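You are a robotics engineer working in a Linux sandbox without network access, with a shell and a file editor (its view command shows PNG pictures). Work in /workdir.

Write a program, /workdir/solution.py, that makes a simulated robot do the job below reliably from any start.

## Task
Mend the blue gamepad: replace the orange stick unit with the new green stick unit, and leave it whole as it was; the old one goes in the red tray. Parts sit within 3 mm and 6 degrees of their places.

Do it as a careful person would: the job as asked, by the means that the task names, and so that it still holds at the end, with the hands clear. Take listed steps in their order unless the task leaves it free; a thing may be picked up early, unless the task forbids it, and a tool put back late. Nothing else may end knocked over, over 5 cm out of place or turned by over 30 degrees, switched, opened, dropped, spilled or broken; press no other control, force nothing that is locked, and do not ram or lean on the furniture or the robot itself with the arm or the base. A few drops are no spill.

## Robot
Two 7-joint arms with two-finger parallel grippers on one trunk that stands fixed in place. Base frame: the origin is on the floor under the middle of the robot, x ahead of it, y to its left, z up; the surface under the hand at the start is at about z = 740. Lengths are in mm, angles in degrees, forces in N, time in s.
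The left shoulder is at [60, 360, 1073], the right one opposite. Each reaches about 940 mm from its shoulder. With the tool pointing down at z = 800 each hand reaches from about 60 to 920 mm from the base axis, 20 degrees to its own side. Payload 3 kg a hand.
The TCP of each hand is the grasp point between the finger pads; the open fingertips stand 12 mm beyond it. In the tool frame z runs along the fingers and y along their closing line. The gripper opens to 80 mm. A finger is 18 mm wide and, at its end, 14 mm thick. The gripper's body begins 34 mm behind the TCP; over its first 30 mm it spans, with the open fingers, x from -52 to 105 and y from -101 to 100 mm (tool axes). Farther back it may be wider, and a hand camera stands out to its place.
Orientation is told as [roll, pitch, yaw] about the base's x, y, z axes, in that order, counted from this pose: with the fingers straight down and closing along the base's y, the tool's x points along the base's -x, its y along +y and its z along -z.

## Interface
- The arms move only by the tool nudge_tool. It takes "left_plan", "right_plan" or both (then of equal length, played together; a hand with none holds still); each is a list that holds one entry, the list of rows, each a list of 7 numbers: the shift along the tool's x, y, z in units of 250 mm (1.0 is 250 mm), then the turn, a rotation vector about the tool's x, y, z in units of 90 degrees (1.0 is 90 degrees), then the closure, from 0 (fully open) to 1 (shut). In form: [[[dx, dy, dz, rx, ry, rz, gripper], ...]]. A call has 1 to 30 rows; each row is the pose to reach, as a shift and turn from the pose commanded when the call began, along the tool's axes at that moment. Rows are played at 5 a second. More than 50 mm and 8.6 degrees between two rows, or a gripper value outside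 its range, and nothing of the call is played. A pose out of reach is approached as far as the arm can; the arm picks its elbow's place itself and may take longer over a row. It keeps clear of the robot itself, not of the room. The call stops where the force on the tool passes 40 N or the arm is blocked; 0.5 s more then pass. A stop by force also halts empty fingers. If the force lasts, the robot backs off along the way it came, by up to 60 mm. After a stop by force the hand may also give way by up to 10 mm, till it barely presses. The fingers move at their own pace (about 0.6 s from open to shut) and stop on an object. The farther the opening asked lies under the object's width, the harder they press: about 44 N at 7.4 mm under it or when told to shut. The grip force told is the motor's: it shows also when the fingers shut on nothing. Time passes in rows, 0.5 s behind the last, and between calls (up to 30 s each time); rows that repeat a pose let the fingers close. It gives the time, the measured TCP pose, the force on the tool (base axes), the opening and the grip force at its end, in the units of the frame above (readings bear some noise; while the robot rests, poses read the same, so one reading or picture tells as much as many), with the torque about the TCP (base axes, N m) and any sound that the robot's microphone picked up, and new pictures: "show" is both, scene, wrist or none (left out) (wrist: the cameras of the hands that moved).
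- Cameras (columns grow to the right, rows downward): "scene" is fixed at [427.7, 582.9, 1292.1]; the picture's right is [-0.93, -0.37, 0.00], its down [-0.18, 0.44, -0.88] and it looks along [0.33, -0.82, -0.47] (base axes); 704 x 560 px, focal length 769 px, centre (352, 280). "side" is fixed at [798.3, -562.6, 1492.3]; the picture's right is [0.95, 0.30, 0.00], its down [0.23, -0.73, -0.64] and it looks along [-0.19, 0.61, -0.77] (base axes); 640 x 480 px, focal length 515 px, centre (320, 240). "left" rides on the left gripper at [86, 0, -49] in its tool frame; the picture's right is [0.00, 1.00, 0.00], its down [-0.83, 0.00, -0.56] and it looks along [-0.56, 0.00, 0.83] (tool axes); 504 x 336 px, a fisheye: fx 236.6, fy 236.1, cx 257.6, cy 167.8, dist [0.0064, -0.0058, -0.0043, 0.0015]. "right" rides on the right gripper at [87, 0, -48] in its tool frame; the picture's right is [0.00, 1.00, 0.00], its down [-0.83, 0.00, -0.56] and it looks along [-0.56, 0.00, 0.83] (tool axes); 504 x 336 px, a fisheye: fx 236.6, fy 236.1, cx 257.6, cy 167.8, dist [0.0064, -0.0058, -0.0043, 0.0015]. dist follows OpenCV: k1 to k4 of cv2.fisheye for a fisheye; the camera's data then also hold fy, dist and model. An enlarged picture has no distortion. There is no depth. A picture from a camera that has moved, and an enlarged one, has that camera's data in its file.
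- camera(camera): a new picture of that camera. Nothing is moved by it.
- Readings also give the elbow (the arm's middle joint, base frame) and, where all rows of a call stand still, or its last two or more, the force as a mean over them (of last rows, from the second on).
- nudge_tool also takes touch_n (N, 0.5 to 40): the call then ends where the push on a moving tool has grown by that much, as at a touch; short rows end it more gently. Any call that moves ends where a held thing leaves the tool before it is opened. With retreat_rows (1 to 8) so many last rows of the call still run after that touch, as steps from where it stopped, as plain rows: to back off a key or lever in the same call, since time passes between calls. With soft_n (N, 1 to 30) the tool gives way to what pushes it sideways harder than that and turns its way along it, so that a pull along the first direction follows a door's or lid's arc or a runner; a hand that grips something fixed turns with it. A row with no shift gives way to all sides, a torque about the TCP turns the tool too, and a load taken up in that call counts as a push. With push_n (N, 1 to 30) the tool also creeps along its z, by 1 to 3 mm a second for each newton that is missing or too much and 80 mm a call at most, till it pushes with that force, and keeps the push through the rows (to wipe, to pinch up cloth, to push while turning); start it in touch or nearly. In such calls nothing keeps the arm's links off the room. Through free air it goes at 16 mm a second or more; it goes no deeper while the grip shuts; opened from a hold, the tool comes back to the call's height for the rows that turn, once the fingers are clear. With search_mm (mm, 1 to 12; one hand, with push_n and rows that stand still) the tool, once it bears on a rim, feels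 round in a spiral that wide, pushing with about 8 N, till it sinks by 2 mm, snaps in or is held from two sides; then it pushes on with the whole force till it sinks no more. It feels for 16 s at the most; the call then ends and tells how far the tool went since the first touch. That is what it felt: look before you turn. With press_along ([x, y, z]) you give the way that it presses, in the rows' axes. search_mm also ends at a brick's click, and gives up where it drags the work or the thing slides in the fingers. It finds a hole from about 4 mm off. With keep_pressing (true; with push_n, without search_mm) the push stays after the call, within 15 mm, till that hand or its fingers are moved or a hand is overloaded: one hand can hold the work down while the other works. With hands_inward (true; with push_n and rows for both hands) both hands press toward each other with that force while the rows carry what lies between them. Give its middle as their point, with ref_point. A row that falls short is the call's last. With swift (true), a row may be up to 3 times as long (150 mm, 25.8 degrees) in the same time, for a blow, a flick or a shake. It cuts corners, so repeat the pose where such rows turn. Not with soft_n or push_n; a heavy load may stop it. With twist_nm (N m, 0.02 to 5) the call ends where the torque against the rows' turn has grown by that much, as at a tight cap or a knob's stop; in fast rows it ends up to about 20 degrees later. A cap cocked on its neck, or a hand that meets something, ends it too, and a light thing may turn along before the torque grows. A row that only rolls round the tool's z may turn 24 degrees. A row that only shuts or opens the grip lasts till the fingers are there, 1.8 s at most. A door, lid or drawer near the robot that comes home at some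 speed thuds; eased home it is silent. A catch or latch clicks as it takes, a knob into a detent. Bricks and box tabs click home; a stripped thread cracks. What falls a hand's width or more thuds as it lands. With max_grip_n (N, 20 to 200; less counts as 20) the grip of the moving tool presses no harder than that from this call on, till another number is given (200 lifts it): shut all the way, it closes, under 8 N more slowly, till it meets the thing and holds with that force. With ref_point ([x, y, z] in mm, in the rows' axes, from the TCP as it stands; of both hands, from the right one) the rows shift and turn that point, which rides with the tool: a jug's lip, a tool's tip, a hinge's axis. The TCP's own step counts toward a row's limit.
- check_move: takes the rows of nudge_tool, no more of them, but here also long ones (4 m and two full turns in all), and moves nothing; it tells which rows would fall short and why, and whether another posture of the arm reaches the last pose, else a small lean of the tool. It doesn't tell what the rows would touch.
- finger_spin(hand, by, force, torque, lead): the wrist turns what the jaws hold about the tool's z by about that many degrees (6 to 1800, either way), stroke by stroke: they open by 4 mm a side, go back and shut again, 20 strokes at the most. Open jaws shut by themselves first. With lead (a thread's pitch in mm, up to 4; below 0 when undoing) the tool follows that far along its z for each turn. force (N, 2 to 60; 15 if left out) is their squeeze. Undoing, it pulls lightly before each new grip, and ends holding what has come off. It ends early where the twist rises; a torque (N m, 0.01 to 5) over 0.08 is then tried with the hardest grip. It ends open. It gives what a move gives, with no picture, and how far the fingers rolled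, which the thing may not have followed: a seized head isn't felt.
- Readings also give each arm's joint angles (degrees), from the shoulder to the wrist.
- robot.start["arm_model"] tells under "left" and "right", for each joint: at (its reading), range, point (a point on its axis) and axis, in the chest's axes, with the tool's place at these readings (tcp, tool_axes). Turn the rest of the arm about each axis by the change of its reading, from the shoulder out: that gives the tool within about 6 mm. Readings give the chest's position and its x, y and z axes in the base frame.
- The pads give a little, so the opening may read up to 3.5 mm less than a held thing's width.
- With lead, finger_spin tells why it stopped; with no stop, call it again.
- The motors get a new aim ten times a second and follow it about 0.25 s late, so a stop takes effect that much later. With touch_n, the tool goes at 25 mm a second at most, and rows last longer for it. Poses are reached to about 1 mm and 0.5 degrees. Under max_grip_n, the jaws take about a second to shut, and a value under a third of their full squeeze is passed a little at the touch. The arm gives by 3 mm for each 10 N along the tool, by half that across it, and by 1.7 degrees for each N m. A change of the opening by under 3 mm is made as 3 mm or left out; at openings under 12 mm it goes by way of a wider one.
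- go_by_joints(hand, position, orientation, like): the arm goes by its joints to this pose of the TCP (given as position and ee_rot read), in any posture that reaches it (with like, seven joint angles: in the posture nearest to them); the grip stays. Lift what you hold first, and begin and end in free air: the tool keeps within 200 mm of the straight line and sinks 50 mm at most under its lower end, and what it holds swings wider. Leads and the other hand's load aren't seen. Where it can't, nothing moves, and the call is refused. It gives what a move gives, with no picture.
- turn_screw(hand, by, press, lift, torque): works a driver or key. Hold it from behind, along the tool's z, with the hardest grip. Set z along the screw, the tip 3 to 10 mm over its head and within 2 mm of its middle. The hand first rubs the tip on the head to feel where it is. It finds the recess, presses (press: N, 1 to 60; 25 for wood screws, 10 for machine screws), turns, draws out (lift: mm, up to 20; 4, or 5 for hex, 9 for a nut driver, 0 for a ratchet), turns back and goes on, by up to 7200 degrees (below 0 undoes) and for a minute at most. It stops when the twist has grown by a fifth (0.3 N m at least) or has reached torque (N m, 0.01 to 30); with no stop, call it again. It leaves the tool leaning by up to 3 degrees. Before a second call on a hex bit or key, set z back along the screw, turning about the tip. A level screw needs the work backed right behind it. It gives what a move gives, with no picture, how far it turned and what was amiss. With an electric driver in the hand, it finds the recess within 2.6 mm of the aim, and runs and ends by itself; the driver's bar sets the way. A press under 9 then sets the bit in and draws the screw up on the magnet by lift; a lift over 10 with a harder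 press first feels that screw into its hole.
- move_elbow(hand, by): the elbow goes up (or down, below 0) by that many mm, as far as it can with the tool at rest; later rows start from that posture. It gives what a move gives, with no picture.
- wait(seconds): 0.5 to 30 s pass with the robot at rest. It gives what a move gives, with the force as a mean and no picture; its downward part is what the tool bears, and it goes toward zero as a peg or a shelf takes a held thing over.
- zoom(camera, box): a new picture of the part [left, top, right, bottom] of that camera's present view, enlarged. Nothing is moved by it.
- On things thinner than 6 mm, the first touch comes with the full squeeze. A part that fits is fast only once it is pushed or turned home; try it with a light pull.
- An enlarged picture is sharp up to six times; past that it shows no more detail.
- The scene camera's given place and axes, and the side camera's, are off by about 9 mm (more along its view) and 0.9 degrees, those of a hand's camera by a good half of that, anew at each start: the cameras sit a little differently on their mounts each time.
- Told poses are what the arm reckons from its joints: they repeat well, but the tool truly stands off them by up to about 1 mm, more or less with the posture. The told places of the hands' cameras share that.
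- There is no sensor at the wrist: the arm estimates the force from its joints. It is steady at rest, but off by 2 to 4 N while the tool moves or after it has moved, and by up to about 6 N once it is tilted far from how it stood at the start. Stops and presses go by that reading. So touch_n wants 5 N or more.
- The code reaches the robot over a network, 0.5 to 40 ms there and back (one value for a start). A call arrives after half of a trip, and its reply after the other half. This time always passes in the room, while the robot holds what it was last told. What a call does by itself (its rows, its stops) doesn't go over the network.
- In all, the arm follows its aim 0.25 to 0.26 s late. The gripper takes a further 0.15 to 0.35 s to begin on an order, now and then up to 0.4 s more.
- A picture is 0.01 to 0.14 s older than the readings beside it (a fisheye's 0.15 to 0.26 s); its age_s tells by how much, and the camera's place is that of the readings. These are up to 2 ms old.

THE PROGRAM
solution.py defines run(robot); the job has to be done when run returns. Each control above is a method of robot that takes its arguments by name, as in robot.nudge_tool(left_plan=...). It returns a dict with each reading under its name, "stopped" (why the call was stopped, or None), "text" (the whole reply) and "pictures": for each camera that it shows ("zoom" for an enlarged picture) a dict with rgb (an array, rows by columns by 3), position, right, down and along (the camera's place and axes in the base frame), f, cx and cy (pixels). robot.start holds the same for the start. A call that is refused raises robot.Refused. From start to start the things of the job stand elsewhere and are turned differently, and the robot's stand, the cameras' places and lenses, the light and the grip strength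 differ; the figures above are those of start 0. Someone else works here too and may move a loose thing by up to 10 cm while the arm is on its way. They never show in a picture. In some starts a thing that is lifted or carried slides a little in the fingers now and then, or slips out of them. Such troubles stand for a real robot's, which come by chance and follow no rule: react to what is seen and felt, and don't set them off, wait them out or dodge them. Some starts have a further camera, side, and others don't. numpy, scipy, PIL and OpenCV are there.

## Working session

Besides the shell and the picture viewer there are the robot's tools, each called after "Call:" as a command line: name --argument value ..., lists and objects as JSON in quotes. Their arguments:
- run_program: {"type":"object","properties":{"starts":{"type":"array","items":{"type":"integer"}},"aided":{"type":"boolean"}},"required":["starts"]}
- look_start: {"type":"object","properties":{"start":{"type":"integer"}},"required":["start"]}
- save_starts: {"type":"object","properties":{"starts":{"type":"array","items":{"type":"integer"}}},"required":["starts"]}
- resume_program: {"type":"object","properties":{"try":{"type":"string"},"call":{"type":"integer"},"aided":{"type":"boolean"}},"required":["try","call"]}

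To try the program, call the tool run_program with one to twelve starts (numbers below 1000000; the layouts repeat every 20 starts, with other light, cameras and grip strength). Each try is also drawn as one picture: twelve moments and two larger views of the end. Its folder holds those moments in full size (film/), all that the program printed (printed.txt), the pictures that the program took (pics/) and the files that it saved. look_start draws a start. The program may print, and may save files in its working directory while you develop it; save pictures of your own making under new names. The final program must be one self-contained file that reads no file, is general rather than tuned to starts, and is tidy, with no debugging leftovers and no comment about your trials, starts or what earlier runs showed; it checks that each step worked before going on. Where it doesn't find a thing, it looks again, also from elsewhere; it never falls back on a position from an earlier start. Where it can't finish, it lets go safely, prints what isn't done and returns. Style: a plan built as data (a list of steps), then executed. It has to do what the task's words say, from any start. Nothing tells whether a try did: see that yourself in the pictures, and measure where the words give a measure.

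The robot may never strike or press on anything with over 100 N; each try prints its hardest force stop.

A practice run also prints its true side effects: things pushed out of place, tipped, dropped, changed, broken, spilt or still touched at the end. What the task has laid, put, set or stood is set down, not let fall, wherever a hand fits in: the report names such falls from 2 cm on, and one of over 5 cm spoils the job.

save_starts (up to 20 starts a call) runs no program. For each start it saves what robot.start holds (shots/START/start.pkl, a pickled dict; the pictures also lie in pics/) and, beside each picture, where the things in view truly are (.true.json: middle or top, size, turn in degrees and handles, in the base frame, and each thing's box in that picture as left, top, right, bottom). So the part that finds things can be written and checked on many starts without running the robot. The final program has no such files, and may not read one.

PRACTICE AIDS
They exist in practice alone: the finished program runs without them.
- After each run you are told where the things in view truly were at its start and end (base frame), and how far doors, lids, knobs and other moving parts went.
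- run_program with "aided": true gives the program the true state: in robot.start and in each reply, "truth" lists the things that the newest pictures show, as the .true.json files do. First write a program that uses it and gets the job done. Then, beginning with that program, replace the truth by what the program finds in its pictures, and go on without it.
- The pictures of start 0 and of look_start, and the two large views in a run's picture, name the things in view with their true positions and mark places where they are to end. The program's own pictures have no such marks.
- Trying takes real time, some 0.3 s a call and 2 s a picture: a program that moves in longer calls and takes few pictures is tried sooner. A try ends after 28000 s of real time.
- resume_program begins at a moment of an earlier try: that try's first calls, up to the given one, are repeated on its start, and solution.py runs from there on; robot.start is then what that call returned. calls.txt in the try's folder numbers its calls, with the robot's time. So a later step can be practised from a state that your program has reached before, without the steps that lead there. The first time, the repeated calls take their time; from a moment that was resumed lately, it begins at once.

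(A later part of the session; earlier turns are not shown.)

```bash
cd /workdir && cat src/p3* src/p4* src/p5_hand.py src/p5_parts.py
```

```text
# ---------------------------------------------------------------- shapes (mm, z up from the foot)

def hand_shape(opening):
    """The black pads, the fingers and the palm, in the tool's frame."""
    inner = opening / 2 if opening > 1 else -1.57
    solids = [block((-31, 31), (-101, 101), (-100, -34))]
    for side in (-1, 1):
        solids += [
            Solid([(x, side * (inner + y), z) for y in (0, 10)
                   for x, z in ((8.66, 9.4), (8.66, -5.5), (-9, -6.0), (-9, 9))], 'dark'),
            Solid([(x, side * (inner + y), z) for x in (-9.5, 9.5)
                   for y, z in ((8.2, -5), (16.5, -5), (25, -34), (34, -34))]),
            block((-8.5, 8.5), (side * (inner + 11), side * (inner + 15)), (-5, 9))]
        if opening > 70:
            solids.append(block((-11, 11), (side * (inner - 1.5), side * (inner + 2)), (-7, 13)))
    return Body(solids, Pose(), held=True)


def hand_points(opening):
    """Points all over that side of a hand which faces the work, in the tool's frame."""
    fingers = [(x, side * (opening / 2 + y), z) for side in (-1, 1) for x in (-9, 0, 9)
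               for y, z in ((0, 12.3), (7, 12.3), (14, 12.3), (17, -5), (25, -20))]
    ribs = ((-60, -130, 50), (-52, -46, 50), (-31, -34, 101), (31, -34, 101), (63, -41, 45), (95, -48, 45),
            (105, -64, 45))
    ribs = np.concatenate([np.linspace(*pair, int(np.linalg.norm(np.subtract(*pair)[:2]) / 8) + 2)
                           for pair in zip(ribs, ribs[1:])] + [[(-31, z, 101) for z in range(-100, -34, 8)]])
    return np.array(fingers + [(x, y, z) for x, z, half in ribs for y in np.linspace(-half, half, int(half / 3))])


def unit_shape(colour):
    """A stick unit: two coloured plates on a metal case, and the stem."""
    plates = [block((-7.8, 7.8), (side * 7.65, side * 10.85), (0.15, 13.25), colour) for side in (-1, 1)]
    return plates + [block((-8.7, 8.7), (-7.8, 7.8), (0, 13.9)), block((-8.9, 8.9), (-8, 8), (14.1, 14.2), 'any'),
                     lathed(0, 0, [(3.08, 14.2), (3.08, 27.4), (1.35, 30.9)], 'any')]


# The gamepad's origin is on the board under the cover's middle; its handles point along -x.
BUTTON = [(4.86, 26.4), (4.86, 26.8), (3.7, 28.2)]
WING = [(x, y, z) for z in (0, 25.1) for x, y in ((-22, 37), (-55, 53), (-61, 66), (-55, 78), (-35, 83), (15, 78),
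                                                  (44, 63), (46, 39))]
GAMEPAD = [
    lathed(24.7, -54.5, BUTTON, 'not blue'), lathed(14.15, -65.05, BUTTON, 'not blue'),
    lathed(14.15, -43.9, BUTTON, 'not blue'),
    block((2.7, 25.4), (50.55, 58.25), (25.3, 28.15), 'not blue'),
    block((10.2, 17.9), (43.05, 65.75), (25.3, 28.15), 'not blue'),
    block((26.3, 29.6), (7.2, 15), (25.4, 25.8), 'not blue'),
    block((26.3, 29.6), (-15, -7.2), (25.4, 25.8), 'not blue'),
    block((22.3, 32), (-40, 40), (2, 25.1)), block((-22, 22), (-40, 40), (2, 14.8)),
    *(block((-22, 22), (side * 35.4, side * 45), (2, 25.1)) for side in (-1, 1)),
    *(Solid([(x, side * y, z) for x, y, z in WING]) for side in (-1, 1))]
COVER = [
    Solid([(sx * (21.95 - a), sy * (35.15 - b), z) for sx in (-1, 1) for sy in (-1, 1)
           for a, b, z in ((0.6, 0.6, 18.35), (0, 0.6, 17.75), (0.6, 0, 17.75), (0, 0.6, 0), (0.6, 0, 0))], 'white'),
    block((12.3, 15.6), (-12.05, 12.05), (18.35, 18.45), 'orange'),
    *(lathed(-3, y, [(7.45, 18.35), (7.45, 18.45)], 'any') for y in (-17.7, 17.7))]
THUMB = [lathed(0, 0, [(10.5, 10), (10.5, 15.6), (9, 17)], 'dark'), lathed(0, 0, [(6, 0), (6, 10)], 'dark')]
COVER_SEAT = Pose([0, 0, 15.05])
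SOCKETS = [Pose([-3, y, 10.5]) for y in (-17.7, 17.7)]
THUMB_SEAT = Pose([0, 0, 21.3])

# The board on the table, its handles and pegs, and a slope that keeps the hands off what stands behind it.
BENCH = [block((-130, 130), (-280, 280), (0, -6), 'warm'), block((-900, 900), (-900, 900), (-20, -6)),
         *(block((-50, 50), (side * 257, side * 273), (0, 38)) for side in (-1, 1)),
         *(block((-39, -31), (y - 4, y + 4), (0, 7.5)) for y in (-165, -225)),
         Solid([(x, y, z) for y in (-350, 350) for x, z in ((146, -6), (332, 270), (332, -6))])]
TRAY = [block((-44, 44), (-52, 52), (0, 4)),
        *(block((side * 34, side * 45), (-53, 53), (0, 22)) for side in (-1, 1)),
        *(block((-45, 45), (side * 45, side * 53), (0, 22)) for side in (-1, 1))]


# ---------------------------------------------------------------- finding things

COLOURS = {
    'board': lambda r, g, b: (r > 1.25 * b) & (g > 1.08 * b) & (r > g) & (r < 1.6 * g) & (r > 42),
    'blue': lambda r, g, b: (b > 1.3 * r + 5) & (b > 1.1 * g),
    'red': lambda r, g, b: (r > 2.2 * g + 10) & (r > 2.2 * b) & (g < 1.5 * b + 25),
    'green': lambda r, g, b: (g > 1.15 * r + 4) & (g > 1.15 * b + 4),
    'orange': lambda r, g, b: (r > 1.7 * g + 10) & (g > 1.4 * b + 5),
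    'white': lambda r, g, b: (b > 0.85 * r) & (r > 0.85 * b) & (g > 70),
    'black': lambda r, g, b: np.maximum(r, b) < 0.55 * cv2.medianBlur(
        np.maximum(r, b).clip(0, 255).astype(np.uint8), 41),
}
SIZES = {'green': (3, 45), 'orange': (3, 45), 'white': (30, 110), 'black': (13, 60)}     # of a part's patch


class Patch:
    """A patch of one colour, as it would lie on a level surface; yaw is that of its short side."""

    def __init__(self, points):
        flat = points[:, :2].astype(np.float32)
        middle, size, angle = cv2.minAreaRect(flat)
        self.pose = upright([*middle, points[0, 2]], wrap(angle + (90 if size[0] > size[1] else 0), 180))
        self.points, self.size = points, np.sort(size)

    def reaches(self, points, margin=0.0):
        return (np.abs((self.pose.inverse() @ points)[..., :2]) < self.size / 2 + margin).all(-1)


def coloured(view, colour):
    return COLOURS[colour](*np.moveaxis(cv2.GaussianBlur(view.rgb, (0, 0), 0.7), -1, 0))


def colour_at(view, colour, points):
    pixels = view.project(points)
    return map_coordinates(coloured(view, colour).astype(np.uint8), [pixels[..., 1], pixels[..., 0]], order=0)


def spaced(points, distance):
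    """The points, but for those within `distance` of an earlier one."""
    kept = []
    for point in points:
        if all(np.linalg.norm(point - other) > distance for other in kept):
            kept.append(point)
    return kept


def patches(view, colour, z, lengths, bridge=1, within=None):
    """The patches of a colour whose long side is within `lengths`; `bridge` pixels of gap are closed.
    With `within`, only what is seen against that larger patch counts."""
    mask = coloured(view, colour)
    if within:
        pixels = np.moveaxis(np.indices(mask.shape)[::-1], 0, -1)
        mask &= within.reaches(view.on_level(pixels, within.pose.p[2]), -5)
    mask = cv2.morphologyEx(mask.astype(np.uint8), cv2.MORPH_CLOSE, np.ones((bridge, bridge)))
    found = []
    for contour in cv2.findContours(mask, cv2.RETR_LIST, cv2.CHAIN_APPROX_NONE)[0]:
        pixels = contour[:, 0]
        if len(pixels) > 3 and cv2.contourArea(contour, True) <= 0 and view.rays(pixels)[:, 2].max() < -0.15:
            found.append(Patch(view.on_level(pixels, z)))
    return [patch for patch in found if lengths[0] < patch.size[1] < lengths[1]]


def best_fit(views, solids, guesses, leeway, slack, others=(), held=False):
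    """The body that fits some pictures best, starting from the likeliest of the guessed poses."""
    if len(guesses) > 4:
        guesses = sorted(guesses, key=lambda guess: -sum(
            Outline(view, Body(solids, guess, held=held), others).promise(slack) for view in views))
    bodies = []
    for guess, reach in [(guesses[0], 0)] * (len(guesses) == 1) + [(guess, slack) for guess in guesses[:4]]:
        body = Body(solids, guess, leeway, held)
        sights = [(view, body) for view in views]
        fit(sights, others, reach)
        if reach:
            fit(sights, others, 3 * (len(views) > 1))
        if len(views) > 1:
            rate(body, views, others)
        bodies.append(body)
    return max(bodies, key=Body.evidence)


def rate(body, views, others):
    """Scores a body against several pictures, each of which may be a little out of line."""
    singles = [Body(body.solids, body.pose, (0.3, 0.3, 0.3, 0, 0, 0)) for _ in views]
    fit(list(zip(views, singles)), others, 2.5)
    body.seen = sum(single.seen for single in singles)
    body.match = sum(single.match * single.seen for single in singles) / max(body.seen, 80)


def bare_spot(view, board, wanted, room, taken):
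    """The place on the board nearest to `wanted` that has `room` mm of bare board round it;
    `taken` lists further (middle, radius) circles to keep off."""
    lines = [np.arange(8 - side / 2, side / 2 - 8, 2.0) for side in board.size]
    points = board.pose @ np.stack(np.meshgrid(*lines, [0.0], indexing='ij'), -1)[:, :, 0]
    clearance = 2 * cv2.distanceTransform(cv2.medianBlur(colour_at(view, 'board', points), 3), cv2.DIST_L2, 5)
    for middle, radius in taken:
        clearance = np.minimum(clearance, np.linalg.norm((points - middle)[..., :2], axis=-1) - radius)
    cost = np.linalg.norm(points - wanted, axis=-1) + 20 * np.maximum(room - clearance, 0)
    return points.reshape(-1, 3)[np.where(board.reaches(points, -0.8 * room), cost, np.inf).argmin()]


# ---------------------------------------------------------------- the hands

GIVE = 0.45         # mm that the arm yields for each newton with which it presses down


class Trouble(Exception):
    """A step did not work out."""


def pointing(yaw, pitch=0.0):
    """Tool axes: fingers down and turned by yaw, the wrist leaning away from the camera's side by pitch."""
    return turn(yaw * UP) @ DOWNWARD @ turn([0, pitch, 0])


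def pitch_of(axis):
    """The pitch at which a hand holds an axis, given in the tool's frame, upright."""
    return np.degrees(np.arctan2(axis[0], -axis[2]))


class Hand:
    def __init__(self, robot, side):
        self.robot, self.side = robot, side
        outward = 1 if side == 'left' else -1
        self.shoulder = np.array([60, 360 * outward, 1073])
        self.rest = Pose([480, 430 * outward, 1000], DOWNWARD)
        self.read(robot.start)
        self.aim, self.width = self.pose, 80.0
        self.camera = Camera(robot.start['pictures'][side], self.pose)
        self.calibrated, self.load, self.snapped = False, None, False

    def read(self, reply):
        axes = Rotation.from_euler('xyz', reply[self.side + '_ee_rot'], degrees=True).as_matrix()
        self.pose = Pose(reply[self.side + '_position'], axes @ DOWNWARD)
        self.opening = reply[self.side + '_opening']
        self.force = np.array(reply[self.side + '_ft_force'], float)
        self.reply = reply
        if 'snap' in reply['text'].partition('heard:')[2]:
            self.snapped = True

    @property
    def grips(self):
        """Whether the fingers press on something."""
        return self.opening > 2 and self.reply[self.side + '_finger_force'] > 1

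    def plan(self, poses):
        inward = self.aim.inverse()
        rows = [np.r_[step.p / 250, turn_vector(step.R) / 90, 1 - self.width / 80].tolist()
                for step in (inward @ pose for pose in poses)]
        return {self.side + '_plan': [rows]}

    def reaches(self, pose):
        way = between(self.aim, pose, 45)
        return 'every row is in reach' in self.robot.check_move(**self.plan(way[::-3][::-1]))['text']

    def follow(self, way, dwell=1, **options):
        """Goes through the poses, one a row; tells whether it got to the last unhindered."""
        length = 30 - dwell
        for poses in (way[first:first + length] for first in range(0, len(way), length)):
            goal = poses[-1]
            self.read(self.robot.nudge_tool(**self.plan(poses + [goal] * dwell), **options))
            miss = np.r_[self.pose.p - goal.p, turn_vector(self.pose.R @ goal.R.T)]
            if self.reply['stopped'] or np.abs(miss).max() > 3 or 'push_n' in options:
                self.aim = self.pose
                return False
            self.aim = goal.nudged(miss - 0.7 * np.clip(miss, -0.8, 0.8))
        return True

    def move(self, goal, pace=40.0, **options):
        return self.follow(between(self.aim, goal, pace), **options)

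    def rise(self, height, pace=15.0):
        return self.move(self.aim.shifted(height * UP), pace)

    def raise_elbow(self):
        """Brings the elbow over the arm, so that it does not swing out sideways as the arm folds."""
        for _ in range(3):
            height = self.reply[self.side + '_elbow'][2]
            with suppress(self.robot.Refused):
                self.read(self.robot.move_elbow(hand=self.side, by=100))
            if self.reply[self.side + '_elbow'][2] < height + 15:
                break

    def push(self, force, **options):
        """Presses straight down with a force and eases off again; gives the height that it got to."""
        self.move(self.aim, dwell=12, push_n=force, press_along=list(self.pose.R.T @ -UP), **options)
        reached = self.pose.p[2]
        self.rise(GIVE * max(self.force[2] - 2, 0), pace=4)
        self.aim = self.pose
        return reached

    def set_jaws(self, width, **options):
        if width != self.width:
            self.width = width
            self.move(self.aim, dwell=3, **options)

    def view(self, picture):
        return View(picture, self.camera, self.pose, hand_shape(self.opening))

    def look_wide(self):
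        self.read(self.robot.wait(seconds=0.5))
        return self.view(self.robot.camera(camera=self.side)['pictures'][self.side])

    def look(self, point, radius):
        """An enlarged picture of what lies within `radius` mm of a point."""
        self.read(self.robot.wait(seconds=0.5))
        wide = self.view(self.camera.wide)
        size = np.array(wide.rgb.shape[1::-1])
        half = np.clip(wide.focal[0] * np.arctan2(radius, np.linalg.norm(point - wide.eye.p)), 42, 150)
        middle = np.clip(wide.project(point), half, size - half)
        box = [int(edge) for edge in np.r_[middle - half, middle + half]]
        return self.view(self.robot.zoom(camera=self.side, box=box)['pictures']['zoom'])


# ---------------------------------------------------------------- the parts

# A way to grip: the closing line in the part's frame (None: any line square to its axis),
# the part's width along it, the openings to ask for round the part and on it, and the point
# on its axis to aim at when it lies askew.
Hold = namedtuple('Hold', 'line width gap shut core')


def squared(pose, line):
    """A part's pose in the tool's frame once the pads have centred it and squared it to them."""
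    across = pose.R @ line if line else np.array([0, 1, 0]) - pose.R[1, 2] * pose.R[:, 2]
    swing = Rotation.align_vectors([[0, 1, 0]], [across * np.sign(across[1])])[0].as_matrix()
    return Pose(swing @ pose.p * [1, 0, 1], swing @ pose.R)


class Part:
    """A loose part. Its frame lies where the TCP usually grips it. Each kind of part gives:

    height   of that point above its foot
    holds    the ways to grip it, the usual one first, and `yaw`, the hand's against it in that one
    period   the degrees of yaw after which it looks the same (0: it is round)
    rests    the tilts at which it can lie on a level surface
    room     the radius of bare board that it needs
    play     how far it may shift and turn in the fingers
    lift     how high above its seat it is lined up, and `proud`, how high it may stand when let go
    press    the force that seats it after that
    """

    def __init__(self, name, shape, colours, berth):
        self.name, self.colours, self.berth = name, colours, berth
        self.solids = moved(shape, Pose([0, 0, -self.height]))
        self.points = np.concatenate([solid.points for solid in self.solids])
        low, high = self.points.min(axis=0), self.points.max(axis=0)
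        self.box = np.stack(np.meshgrid(*np.linspace(low, high, 5).T), -1).reshape(-1, 3)
        self.centre, self.top, self.radius = (low + high) / 2, high[2], np.linalg.norm(high - low) / 2
        self.pose = self.last = None        # in the base frame: where it is; where it was last known
        self.seat = self.home = None        # on the gamepad: where it is mounted; where it belongs
        self.held = self.hold = None        # in the tool's frame, while it is gripped
        self.failed_grips = []              # the tool's axes in attempts to take it that came to nothing
        self.failed_looks = 0

    def on(self, support):
        return support @ Pose([0, 0, self.height])

    def lose(self, point):
        self.pose, self.seat, self.last = None, None, point

    def lies_at(self, pose, shift, angle):
        """Whether it is within so many mm and degrees of a pose."""
        off = pose.inverse() @ self.pose
        spin = wrap(off.yaw, self.period) if self.period else 0
        return np.linalg.norm(off @ self.centre - self.centre) < shift and max(off.tilt, abs(spin)) < angle

    def attitudes(self, tilt):
        """Rotations that lay it at a tilt, in all directions."""
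        flat, resting = tilt % 180 == 0, tilt in self.rests
        for heading in [0] if flat else range(0, 360, 20 if resting else 30):
            for spin in range(0, self.period or 1, 12 if flat else 90 if resting else 45):
                yield turn(heading * UP) @ turn([0, tilt, 0]) @ turn(spin * UP)


class StickUnit(Part):
    holds = [Hold(None, 5, 18, 0, 1), Hold((0, 1, 0), 21, 33, 0, -17), Hold((1, 0, 0), 17, 29, 0, -17)]
    height, yaw = 29.5, 0
    period, rests, room, play = 180, (0, 90), 26, (2, 0.2, 2, 0, 4, 6)
    lift, proud, press = 16, 1.8, 0


class ThumbGrip(Part):
    holds = [Hold(None, 19, 36, 18.2, -3.5)]
    height, yaw = 16.5, 90
    period, rests, room, play = 0, (0, 66, 90, 180), 30, (1, 0.2, 0.3, 0, 3, 0)
    lift, proud, press = 16, 6, 8


class Cover(Part):
    holds = [Hold((1, 0, 0), 43, 58, 0, -11), Hold((0, 1, 0), 69.5, 80, 0, -11)]
    height, yaw = 24.0, 90
    period, rests, room, play = 360, (0, 90, 180), 48, (3, 0.2, 2, 0.3, 5, 0.5)
    lift, proud, press = 36, 3, 26
```

```bash
cd /workdir && sed -n 1,330p src/p6_job.py
```

```text
# ---------------------------------------------------------------- the job

SURE = 0.6          # the share of an outline that has to lie on edges for a thing to count as seen
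PITCHES = (-32, -20, -10, 0, 10, 20, 35, 52)    # as far as a hand can lean with its tips on the board
LEANING = (20, 42, 66, 114, 138, 160)           # tilts at which a part may lie against something
LOOKOUTS = ((-40, 0, 180), (-80, 0, 250), (40, -50, 190), (-10, 150, 210), (-10, -170, 210), (-170, 0, 190))
SPARE_BERTHS = ((-60, 150), (-65, -190))        # from the gamepad, like the parts' own


class Job:
    def __init__(self, robot):
        self.robot = robot
        self.left, self.right = self.hands = Hand(robot, 'left'), Hand(robot, 'right')
        self.parts = {part.name: part for part in (
            ThumbGrip('right thumb grip', THUMB, ['black'], (-65, -215)),
            ThumbGrip('left thumb grip', THUMB, ['black'], (5, -125)),
            Cover('cover', COVER, ['white', 'orange'], (-70, -130)),
            StickUnit('old unit', unit_shape('orange'), ['orange'], (-85, 0)),
            StickUnit('new unit', unit_shape('green'), ['green'], (-85, 0)),
            StickUnit('sound unit', unit_shape('green'), ['green'], (-90, 50)))}
        seats = {'right thumb grip': SOCKETS[0] @ THUMB_SEAT, 'left thumb grip': SOCKETS[1] @ THUMB_SEAT,
                 'cover': COVER_SEAT, 'sound unit': SOCKETS[0], 'old unit': SOCKETS[1]}
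        for name, seat in seats.items():
            self.parts[name].seat = self.parts[name].home = self.parts[name].on(seat)
        self.gamepad = self.board = self.tray = self.overview = None
        self.level = 745.0      # of the board; a guess until it has been measured
        self.surveyed = self.steadying = False

    # ------------------------------------------------------------ what is known

    def set_gamepad(self, pose):
        self.gamepad = pose
        for part in self.parts.values():
            if part.seat:
                part.pose = pose @ part.seat

    def gamepad_body(self, leeway=(0,) * 6, without=None):
        mounted = [moved(part.solids, part.seat) for part in self.parts.values() if part.seat and part is not without]
        return Body(sum(mounted, GAMEPAD), self.gamepad, leeway)

    def loose_parts(self, without=None):
        return [part for part in self.parts.values() if part.pose and not part.seat and part is not without]

    def surroundings(self, without=None):
        """All that is known to stand on the bench."""
        if not (self.gamepad and self.tray):
            return []
        fixtures = [Body(solids, upright([*patch.pose.p[:2], self.level], patch.pose.yaw))
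                    for solids, patch in ((BENCH, self.board), (TRAY, self.tray))]
        loose = [Body(part.solids, part.pose) for part in self.loose_parts(without)]
        return fixtures + loose + [self.gamepad_body(without=without)]

    def in_sight(self, without):
        """Those surroundings that may hide a part."""
        return self.surroundings(without)[1:]

    def bare_place(self, part, berth):
        taken = [(other.pose @ other.centre, 0.7 * other.room) for other in self.loose_parts(part)]
        spot = bare_spot(self.overview, self.board, self.gamepad @ [*berth, 0], part.room, taken)
        return upright([*spot[:2], self.level], self.gamepad.yaw)

    # ------------------------------------------------------------ moving about

    def go(self, hand, goal, exactly=True):
        """Takes a hand to a pose: an empty one high over everything, a loaded one slowly and low."""
        pace = 22 if hand.load else 40
        way = between(hand.aim, goal, pace)
        if np.linalg.norm((goal.p - hand.aim.p)[:2]) > 6 or np.abs(turn_vector(goal.R @ hand.aim.R.T)).max() > 12:
            points, bodies = hand_points(hand.opening), self.surroundings()
            if hand.load:
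                points = np.r_[points, hand.load.held @ hand.load.box]
            floor = self.level + (12 if hand.load else 52)
            crossing = [hand.aim] + way
            lacking = [max(0, floor - (pose @ points)[:, 2].min(), -headway(pose @ points, bodies, 8).min())
                       for pose in crossing]
            heights = [pose.p[2] for pose in crossing] + maximum_filter1d(np.array(lacking, float), 3)
            heights = np.minimum(np.maximum.accumulate(heights), np.maximum.accumulate(heights[::-1])[::-1])
            stops = [hand.aim] + [Pose([*pose.p[:2], z], pose.R) for pose, z in zip(crossing, heights)] + [goal]
            way = [pose for leg in zip(stops, stops[1:]) for pose in between(*leg, pace + 4)]
        if not hand.follow(way) and (exactly or hand.reply['stopped']):
            raise Trouble(f'the {hand.side} hand did not get where it was sent')

    def withdraw(self, hand):
        if np.linalg.norm(hand.aim.p - hand.rest.p) > 5:
            hand.raise_elbow()
            self.go(hand, hand.rest)

    def call(self, hand):
        """Makes room for a hand to work."""
        if not self.steadying:
            self.withdraw(self.left if hand is self.right else self.right)
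        if self.right.calibrated and not hand.calibrated:
            self.calibrate(hand)
        return hand

    def hand_for(self, point):
        return self.right if np.linalg.norm((point - self.right.shoulder)[:2]) < 820 else self.left

    # ------------------------------------------------------------ looking

    def lookouts(self, about):
        """Wide pictures of the bench round a point, from one place after another."""
        for shift in LOOKOUTS:
            hand = self.call(self.hand_for(about + shift) if self.right.calibrated else self.right)
            hand.raise_elbow()
            self.go(hand, Pose(about + shift, DOWNWARD), exactly=False)
            yield hand, hand.look_wide()

    def find_things(self, view):
        """Finds the board, the tray and, roughly, the gamepad; tells whether all are there."""
        boards = [patch for patch in patches(view, 'board', self.level, (480, 720), 3) if 220 < patch.size[0] < 320]
        if not boards:
            return False
        board = boards[0]
        blue = [patch.points for patch in patches(view, 'blue', self.level + 15, (30, 220), 5)
                if board.reaches(patch.pose.p, -15)]
        trays = [patch for patch in patches(view, 'red', self.level + 20, (85, 135), 3)
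                 if board.reaches(patch.pose.p, 40)]
        if not (blue and trays):
            return False
        shell = Patch(np.concatenate(blue))
        if not 130 < shell.size[1] < 200:
            return False
        plate = Body(BENCH[:1], board.pose, (10, 10, 0, 0, 0, 2))
        for slack in (14, 0):
            fit([(view, plate)], slack=slack)
        self.board, self.tray = Patch(plate.pose @ BENCH[0].points), trays[0]
        self.set_gamepad(upright([*(shell.pose @ [10, 0, 0])[:2], self.level], shell.pose.yaw))
        return True

    def survey(self):
        """Finds the board, the tray and the gamepad."""
        about = self.gamepad.p + 70 * UP if self.gamepad else np.array([640, -40, 820])
        view = next((view for _, view in self.lookouts(about) if self.find_things(view)), None)
        if not view:
            raise Trouble('the board, the gamepad and the tray were not all seen')
        if not self.right.calibrated:
            self.calibrate(self.right)
            self.find_things(view)
        self.visit_gamepad()
        self.overview, self.surveyed = view, True

    def calibrate(self, hand):
        """Finds how a camera sits on its hand, from the hand's own pads and the gamepad."""
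        middle, mount = self.gamepad @ [0, 0, 30], hand.camera.pose
        self.go(hand, Pose(middle + [-20, 0, 110], DOWNWARD), exactly=False)
        hand.set_jaws(80)
        wide_open = hand.look(hand.pose.p, 65)
        hand.set_jaws(0)
        shut = hand.look(hand.pose.p, 30)
        hand.set_jaws(36)
        wide_open.hand, shut.hand = hand_shape(80), hand_shape(0)
        gamepad = self.gamepad_body((15, 15, 9, 0, 0, 3))
        sights = [(hand.look(middle, 90), gamepad), (shut, shut.hand)]

        def likeness(depth):
            hand.camera.pose = mount @ Pose([0, 0, depth])
            return Outline(*sights[0]).slide(24) + Outline(wide_open, wide_open.hand).slide(12)

        hand.camera.pose = mount @ Pose([0, 0, max(range(-28, 29, 4), key=likeness)])
        fit(sights[:1], slack=24)
        fit(sights, slack=8, camera=hand.camera)
        if hand is self.right:
            self.set_gamepad(gamepad.pose)
            self.go(hand, Pose(self.gamepad @ [0, -10, 120], pointing(90)), exactly=False)
            sights.append((hand.look(self.gamepad @ [0, 0, 30], 80), self.gamepad_body((9, 9, 9, 0, 0, 3))))
            fit(sights, slack=10, camera=hand.camera)
        sights.append((wide_open, wide_open.hand))
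        for slack in (3, 0):
            fit(sights, slack=slack, camera=hand.camera)
        if min(body.match for _, body in sights) < 0.55:
            hand.camera.pose, self.surveyed = mount, False
            raise Trouble(f'the {hand.side} camera could not be calibrated')
        hand.calibrated = True
        if hand is self.right:
            self.level = np.mean([body.pose.p[2] for _, body in sights if not body.held])

    def see_gamepad(self, hand, slack=3.0):
        """Measures the gamepad anew from where the hand is."""
        view = hand.look(self.gamepad @ [5, 0, 28], 72)
        body = self.gamepad_body((slack, slack, 0.4, 0, 0, 2))
        others = [Body(hand.load.solids, hand.load.held, held=True)] if hand.load else []
        fit([(view, body)], others, slack)
        fit([(view, body)], others)
        if body.match < 0.5:
            self.surveyed = False
            raise Trouble('the gamepad is not where it was')
        self.set_gamepad(body.pose)

    def visit_gamepad(self):
        hand = self.call(self.right)
        self.go(hand, Pose(self.gamepad @ [-10, 0, 105], pointing(self.gamepad.yaw)), exactly=False)
        self.see_gamepad(hand, 14)

    def see_part(self, hand, part):
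        """Measures a part anew from where the hand is; tells whether it is still there."""
        view = hand.look(part.pose @ part.centre, part.room)
        spin = 5 * bool(part.period)
        if part.seat or part.pose.tilt < 0.1:
            leeway = (4, 4, 1 if part.period else 0.1, 0, 0, spin)
        else:
            leeway = (3, 3, 0.2, 1, 1, 3)
        body = best_fit([view], part.solids, [part.pose], leeway, 5.0, self.in_sight(part))
        if body.match >= SURE:
            part.pose = body.pose
        return body.match >= SURE

    def see_from_above(self, part):
        hand = self.call(self.hand_for(part.pose.p))
        self.go(hand, Pose(part.pose.p + 35 * UP, pointing(self.gamepad.yaw + part.yaw)), exactly=False)
        hand.set_jaws(max(hand.width, 36))
        return self.see_part(hand, part)

    def see_home(self, part):
        """Tells whether a part sits in its place on the gamepad."""
        part.pose = home = self.gamepad @ part.home
        if self.see_from_above(part) and part.lies_at(home, 2.2, 5):
            part.seat = part.home
        else:
            part.lose(home.p)
        return bool(part.seat)

    def see_load(self, hand):
        """Measures how the part lies in the fingers, toward whose tips it may also have slid."""
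        part = hand.load
        view = hand.look(hand.pose @ part.held @ part.centre, part.room)
        if not hand.grips:
            raise Trouble(f'the {part.name} has slipped out of the fingers')
        body = best_fit([view], part.solids, [part.held], part.play, 5.0, held=True)
        lower = [part.held.shifted([0, 0, depth]) for depth in (3, 6, 9, 12)]
        slid = best_fit([view], part.solids, lower, (0.15, 0.2, 3, *part.play[3:]), 0, held=True)
        if slid.pose.p[2] > max(part.held.p[2], body.pose.p[2]) + 2 and slid.match > body.match - 0.05:
            body = slid
        if body.match >= SURE:
            part.held = body.pose

    def see_tray(self, hand, point):
        """Tells whether the tray's red floor lies all round a point."""
        view = hand.look_wide()
        ring = [[*point[:2], self.level + 4] + turn(angle * UP) @ [22, 0, 0] for angle in range(0, 360, 15)]
        return colour_at(view, 'red', ring).mean() > 0.65

    def identify(self, views, part, point, tilts):
        """The best fit of a part, lying at one of the tilts, on the first view's sight line through a point."""
        eye, bodies = views[0].eye.p, []
        line = eye + np.outer(np.linspace(0.6, 1.3, 100), point - eye)
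        heights = headway(line, self.surroundings(part), 0)
        below = (line[:, 2] - heights)[np.argmax(heights < 15)]
        for tilt in tilts:
            guesses = []
            for floor in [below] + [self.level] * int(below > self.level + 3):
                for axes in part.attitudes(tilt):
                    z = floor - ((part.points - part.centre) @ axes[2]).min()
                    sighted = eye + (point - eye) * (z - eye[2]) / (point[2] - eye[2])
                    middle = sighted if len(views) == 1 else np.r_[point[:2], z]
                    guesses.append(Pose(middle - axes @ part.centre, axes))
            bodies.append(best_fit(views, part.solids, guesses, (9, 9, 3, 9, 9, 9), 18, self.in_sight(part)))
            if np.percentile(headway(bodies[-1].pose @ part.box, self.surroundings(part), 0), 30) < -2:
                bodies[-1].match = 0.0
        return max(bodies, key=Body.evidence)

    def is_taken(self, point):
        return any(np.linalg.norm(point - part.pose @ part.centre) < 12 for part in self.parts.values() if part.pose)

    def candidates(self, hand, view, part, about):
        """Enlarges whatever has a part's colour in a wide picture; gives where it may lie, the likeliest first."""
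        points, found = [], []
        for colour in part.colours:
            within = self.board if colour == 'white' else None      # the table is white, too
            points += [patch.pose.p for patch in patches(view, colour, self.level + 10, SIZES[colour], 5, within)]
        points = [point for point in points
                  if self.board.reaches(point, 120) and (self.board.pose.inverse() @ point)[0] < 160]
        for point in spaced(sorted(points, key=lambda point: np.linalg.norm(point - about)), 14)[:10]:
            body = self.identify([hand.look(point, part.room + 18)], part, point, part.rests)
            if body.match > 0.5 and not self.is_taken(body.pose @ part.centre):
                found.append(body)
                if body.match > 0.88:
                    break
        return [body.pose @ part.centre for body in sorted(found, key=Body.evidence, reverse=True)]

    def examine(self, part, point):
        """Looks at a point from close by and from two sides; gives the part's pose if it lies there."""
        hand, views = self.call(self.hand_for(point)), []
        for yaw in ((-45, 45), (-80, 10), (-10, 80))[part.failed_looks % 3]:
            pose = Pose(point + (part.radius + 16) * UP, pointing(self.gamepad.yaw + yaw, -15))
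            self.go(hand, self.cleared(pose, 80, self.surroundings(), np.inf).shifted(6 * UP), exactly=False)
            hand.set_jaws(80)
            views.append(hand.look(point, part.room + 10))
        body = self.identify(views, part, point, part.rests)
        for tilts in (part.rests, LEANING):
            if 0.45 < body.match < 0.85:
                body = max(body, self.identify(views, part, body.pose @ part.centre, tilts), key=Body.evidence)
        if body.match > 0.7 and not self.is_taken(body.pose @ part.centre):
            return body.pose
        part.failed_looks += 1
        return None

    def search(self, part):
        """Looks over the bench for a part whose place is not known."""
        about = self.gamepad @ [20, 50, 60] if part.last is None else np.r_[part.last[:2], self.level]
        if part.home and np.linalg.norm((about - self.gamepad @ part.home.p)[:2]) < 10 and self.see_home(part):
            return
        for hand, view in self.lookouts(about):
            for point in self.candidates(hand, view, part, about)[:2]:
                part.pose = self.examine(part, point)
                if part.pose:
                    standing = part.on(upright([*part.pose.p[:2], self.level], part.pose.yaw))
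                    if part.lies_at(standing, 2, 5):
                        part.pose = standing
                    return
        self.surveyed = False
        raise Trouble(f'the {part.name} is nowhere to be seen')

    def tell_units_apart(self):
        """Finds out which socket holds the orange unit."""
        hand = self.call(self.right)
        old, new, sound = (self.parts[name] for name in ('old unit', 'new unit', 'sound unit'))
        self.go(hand, Pose(self.gamepad @ [0, 0, 85], pointing(self.gamepad.yaw)), exactly=False)
        view = hand.look(self.gamepad @ [0, 0, 20], 50)
        rows, columns = np.nonzero(coloured(view, 'orange'))
        spots = self.gamepad.inverse() @ view.on_level(np.c_[columns, rows], self.level + 20)
        counts = [(np.abs(spots - socket.p)[:, :2] < 14).all(axis=1).sum() for socket in SOCKETS]
        if max(counts) < 3 * min(counts) + 50:
            raise Trouble('the orange unit cannot be told from the other')
        worn = int(np.argmax(counts))
        old.seat = old.home = new.home = old.on(SOCKETS[worn])
        sound.seat = sound.home = sound.on(SOCKETS[1 - worn])
        self.see_gamepad(hand)
```

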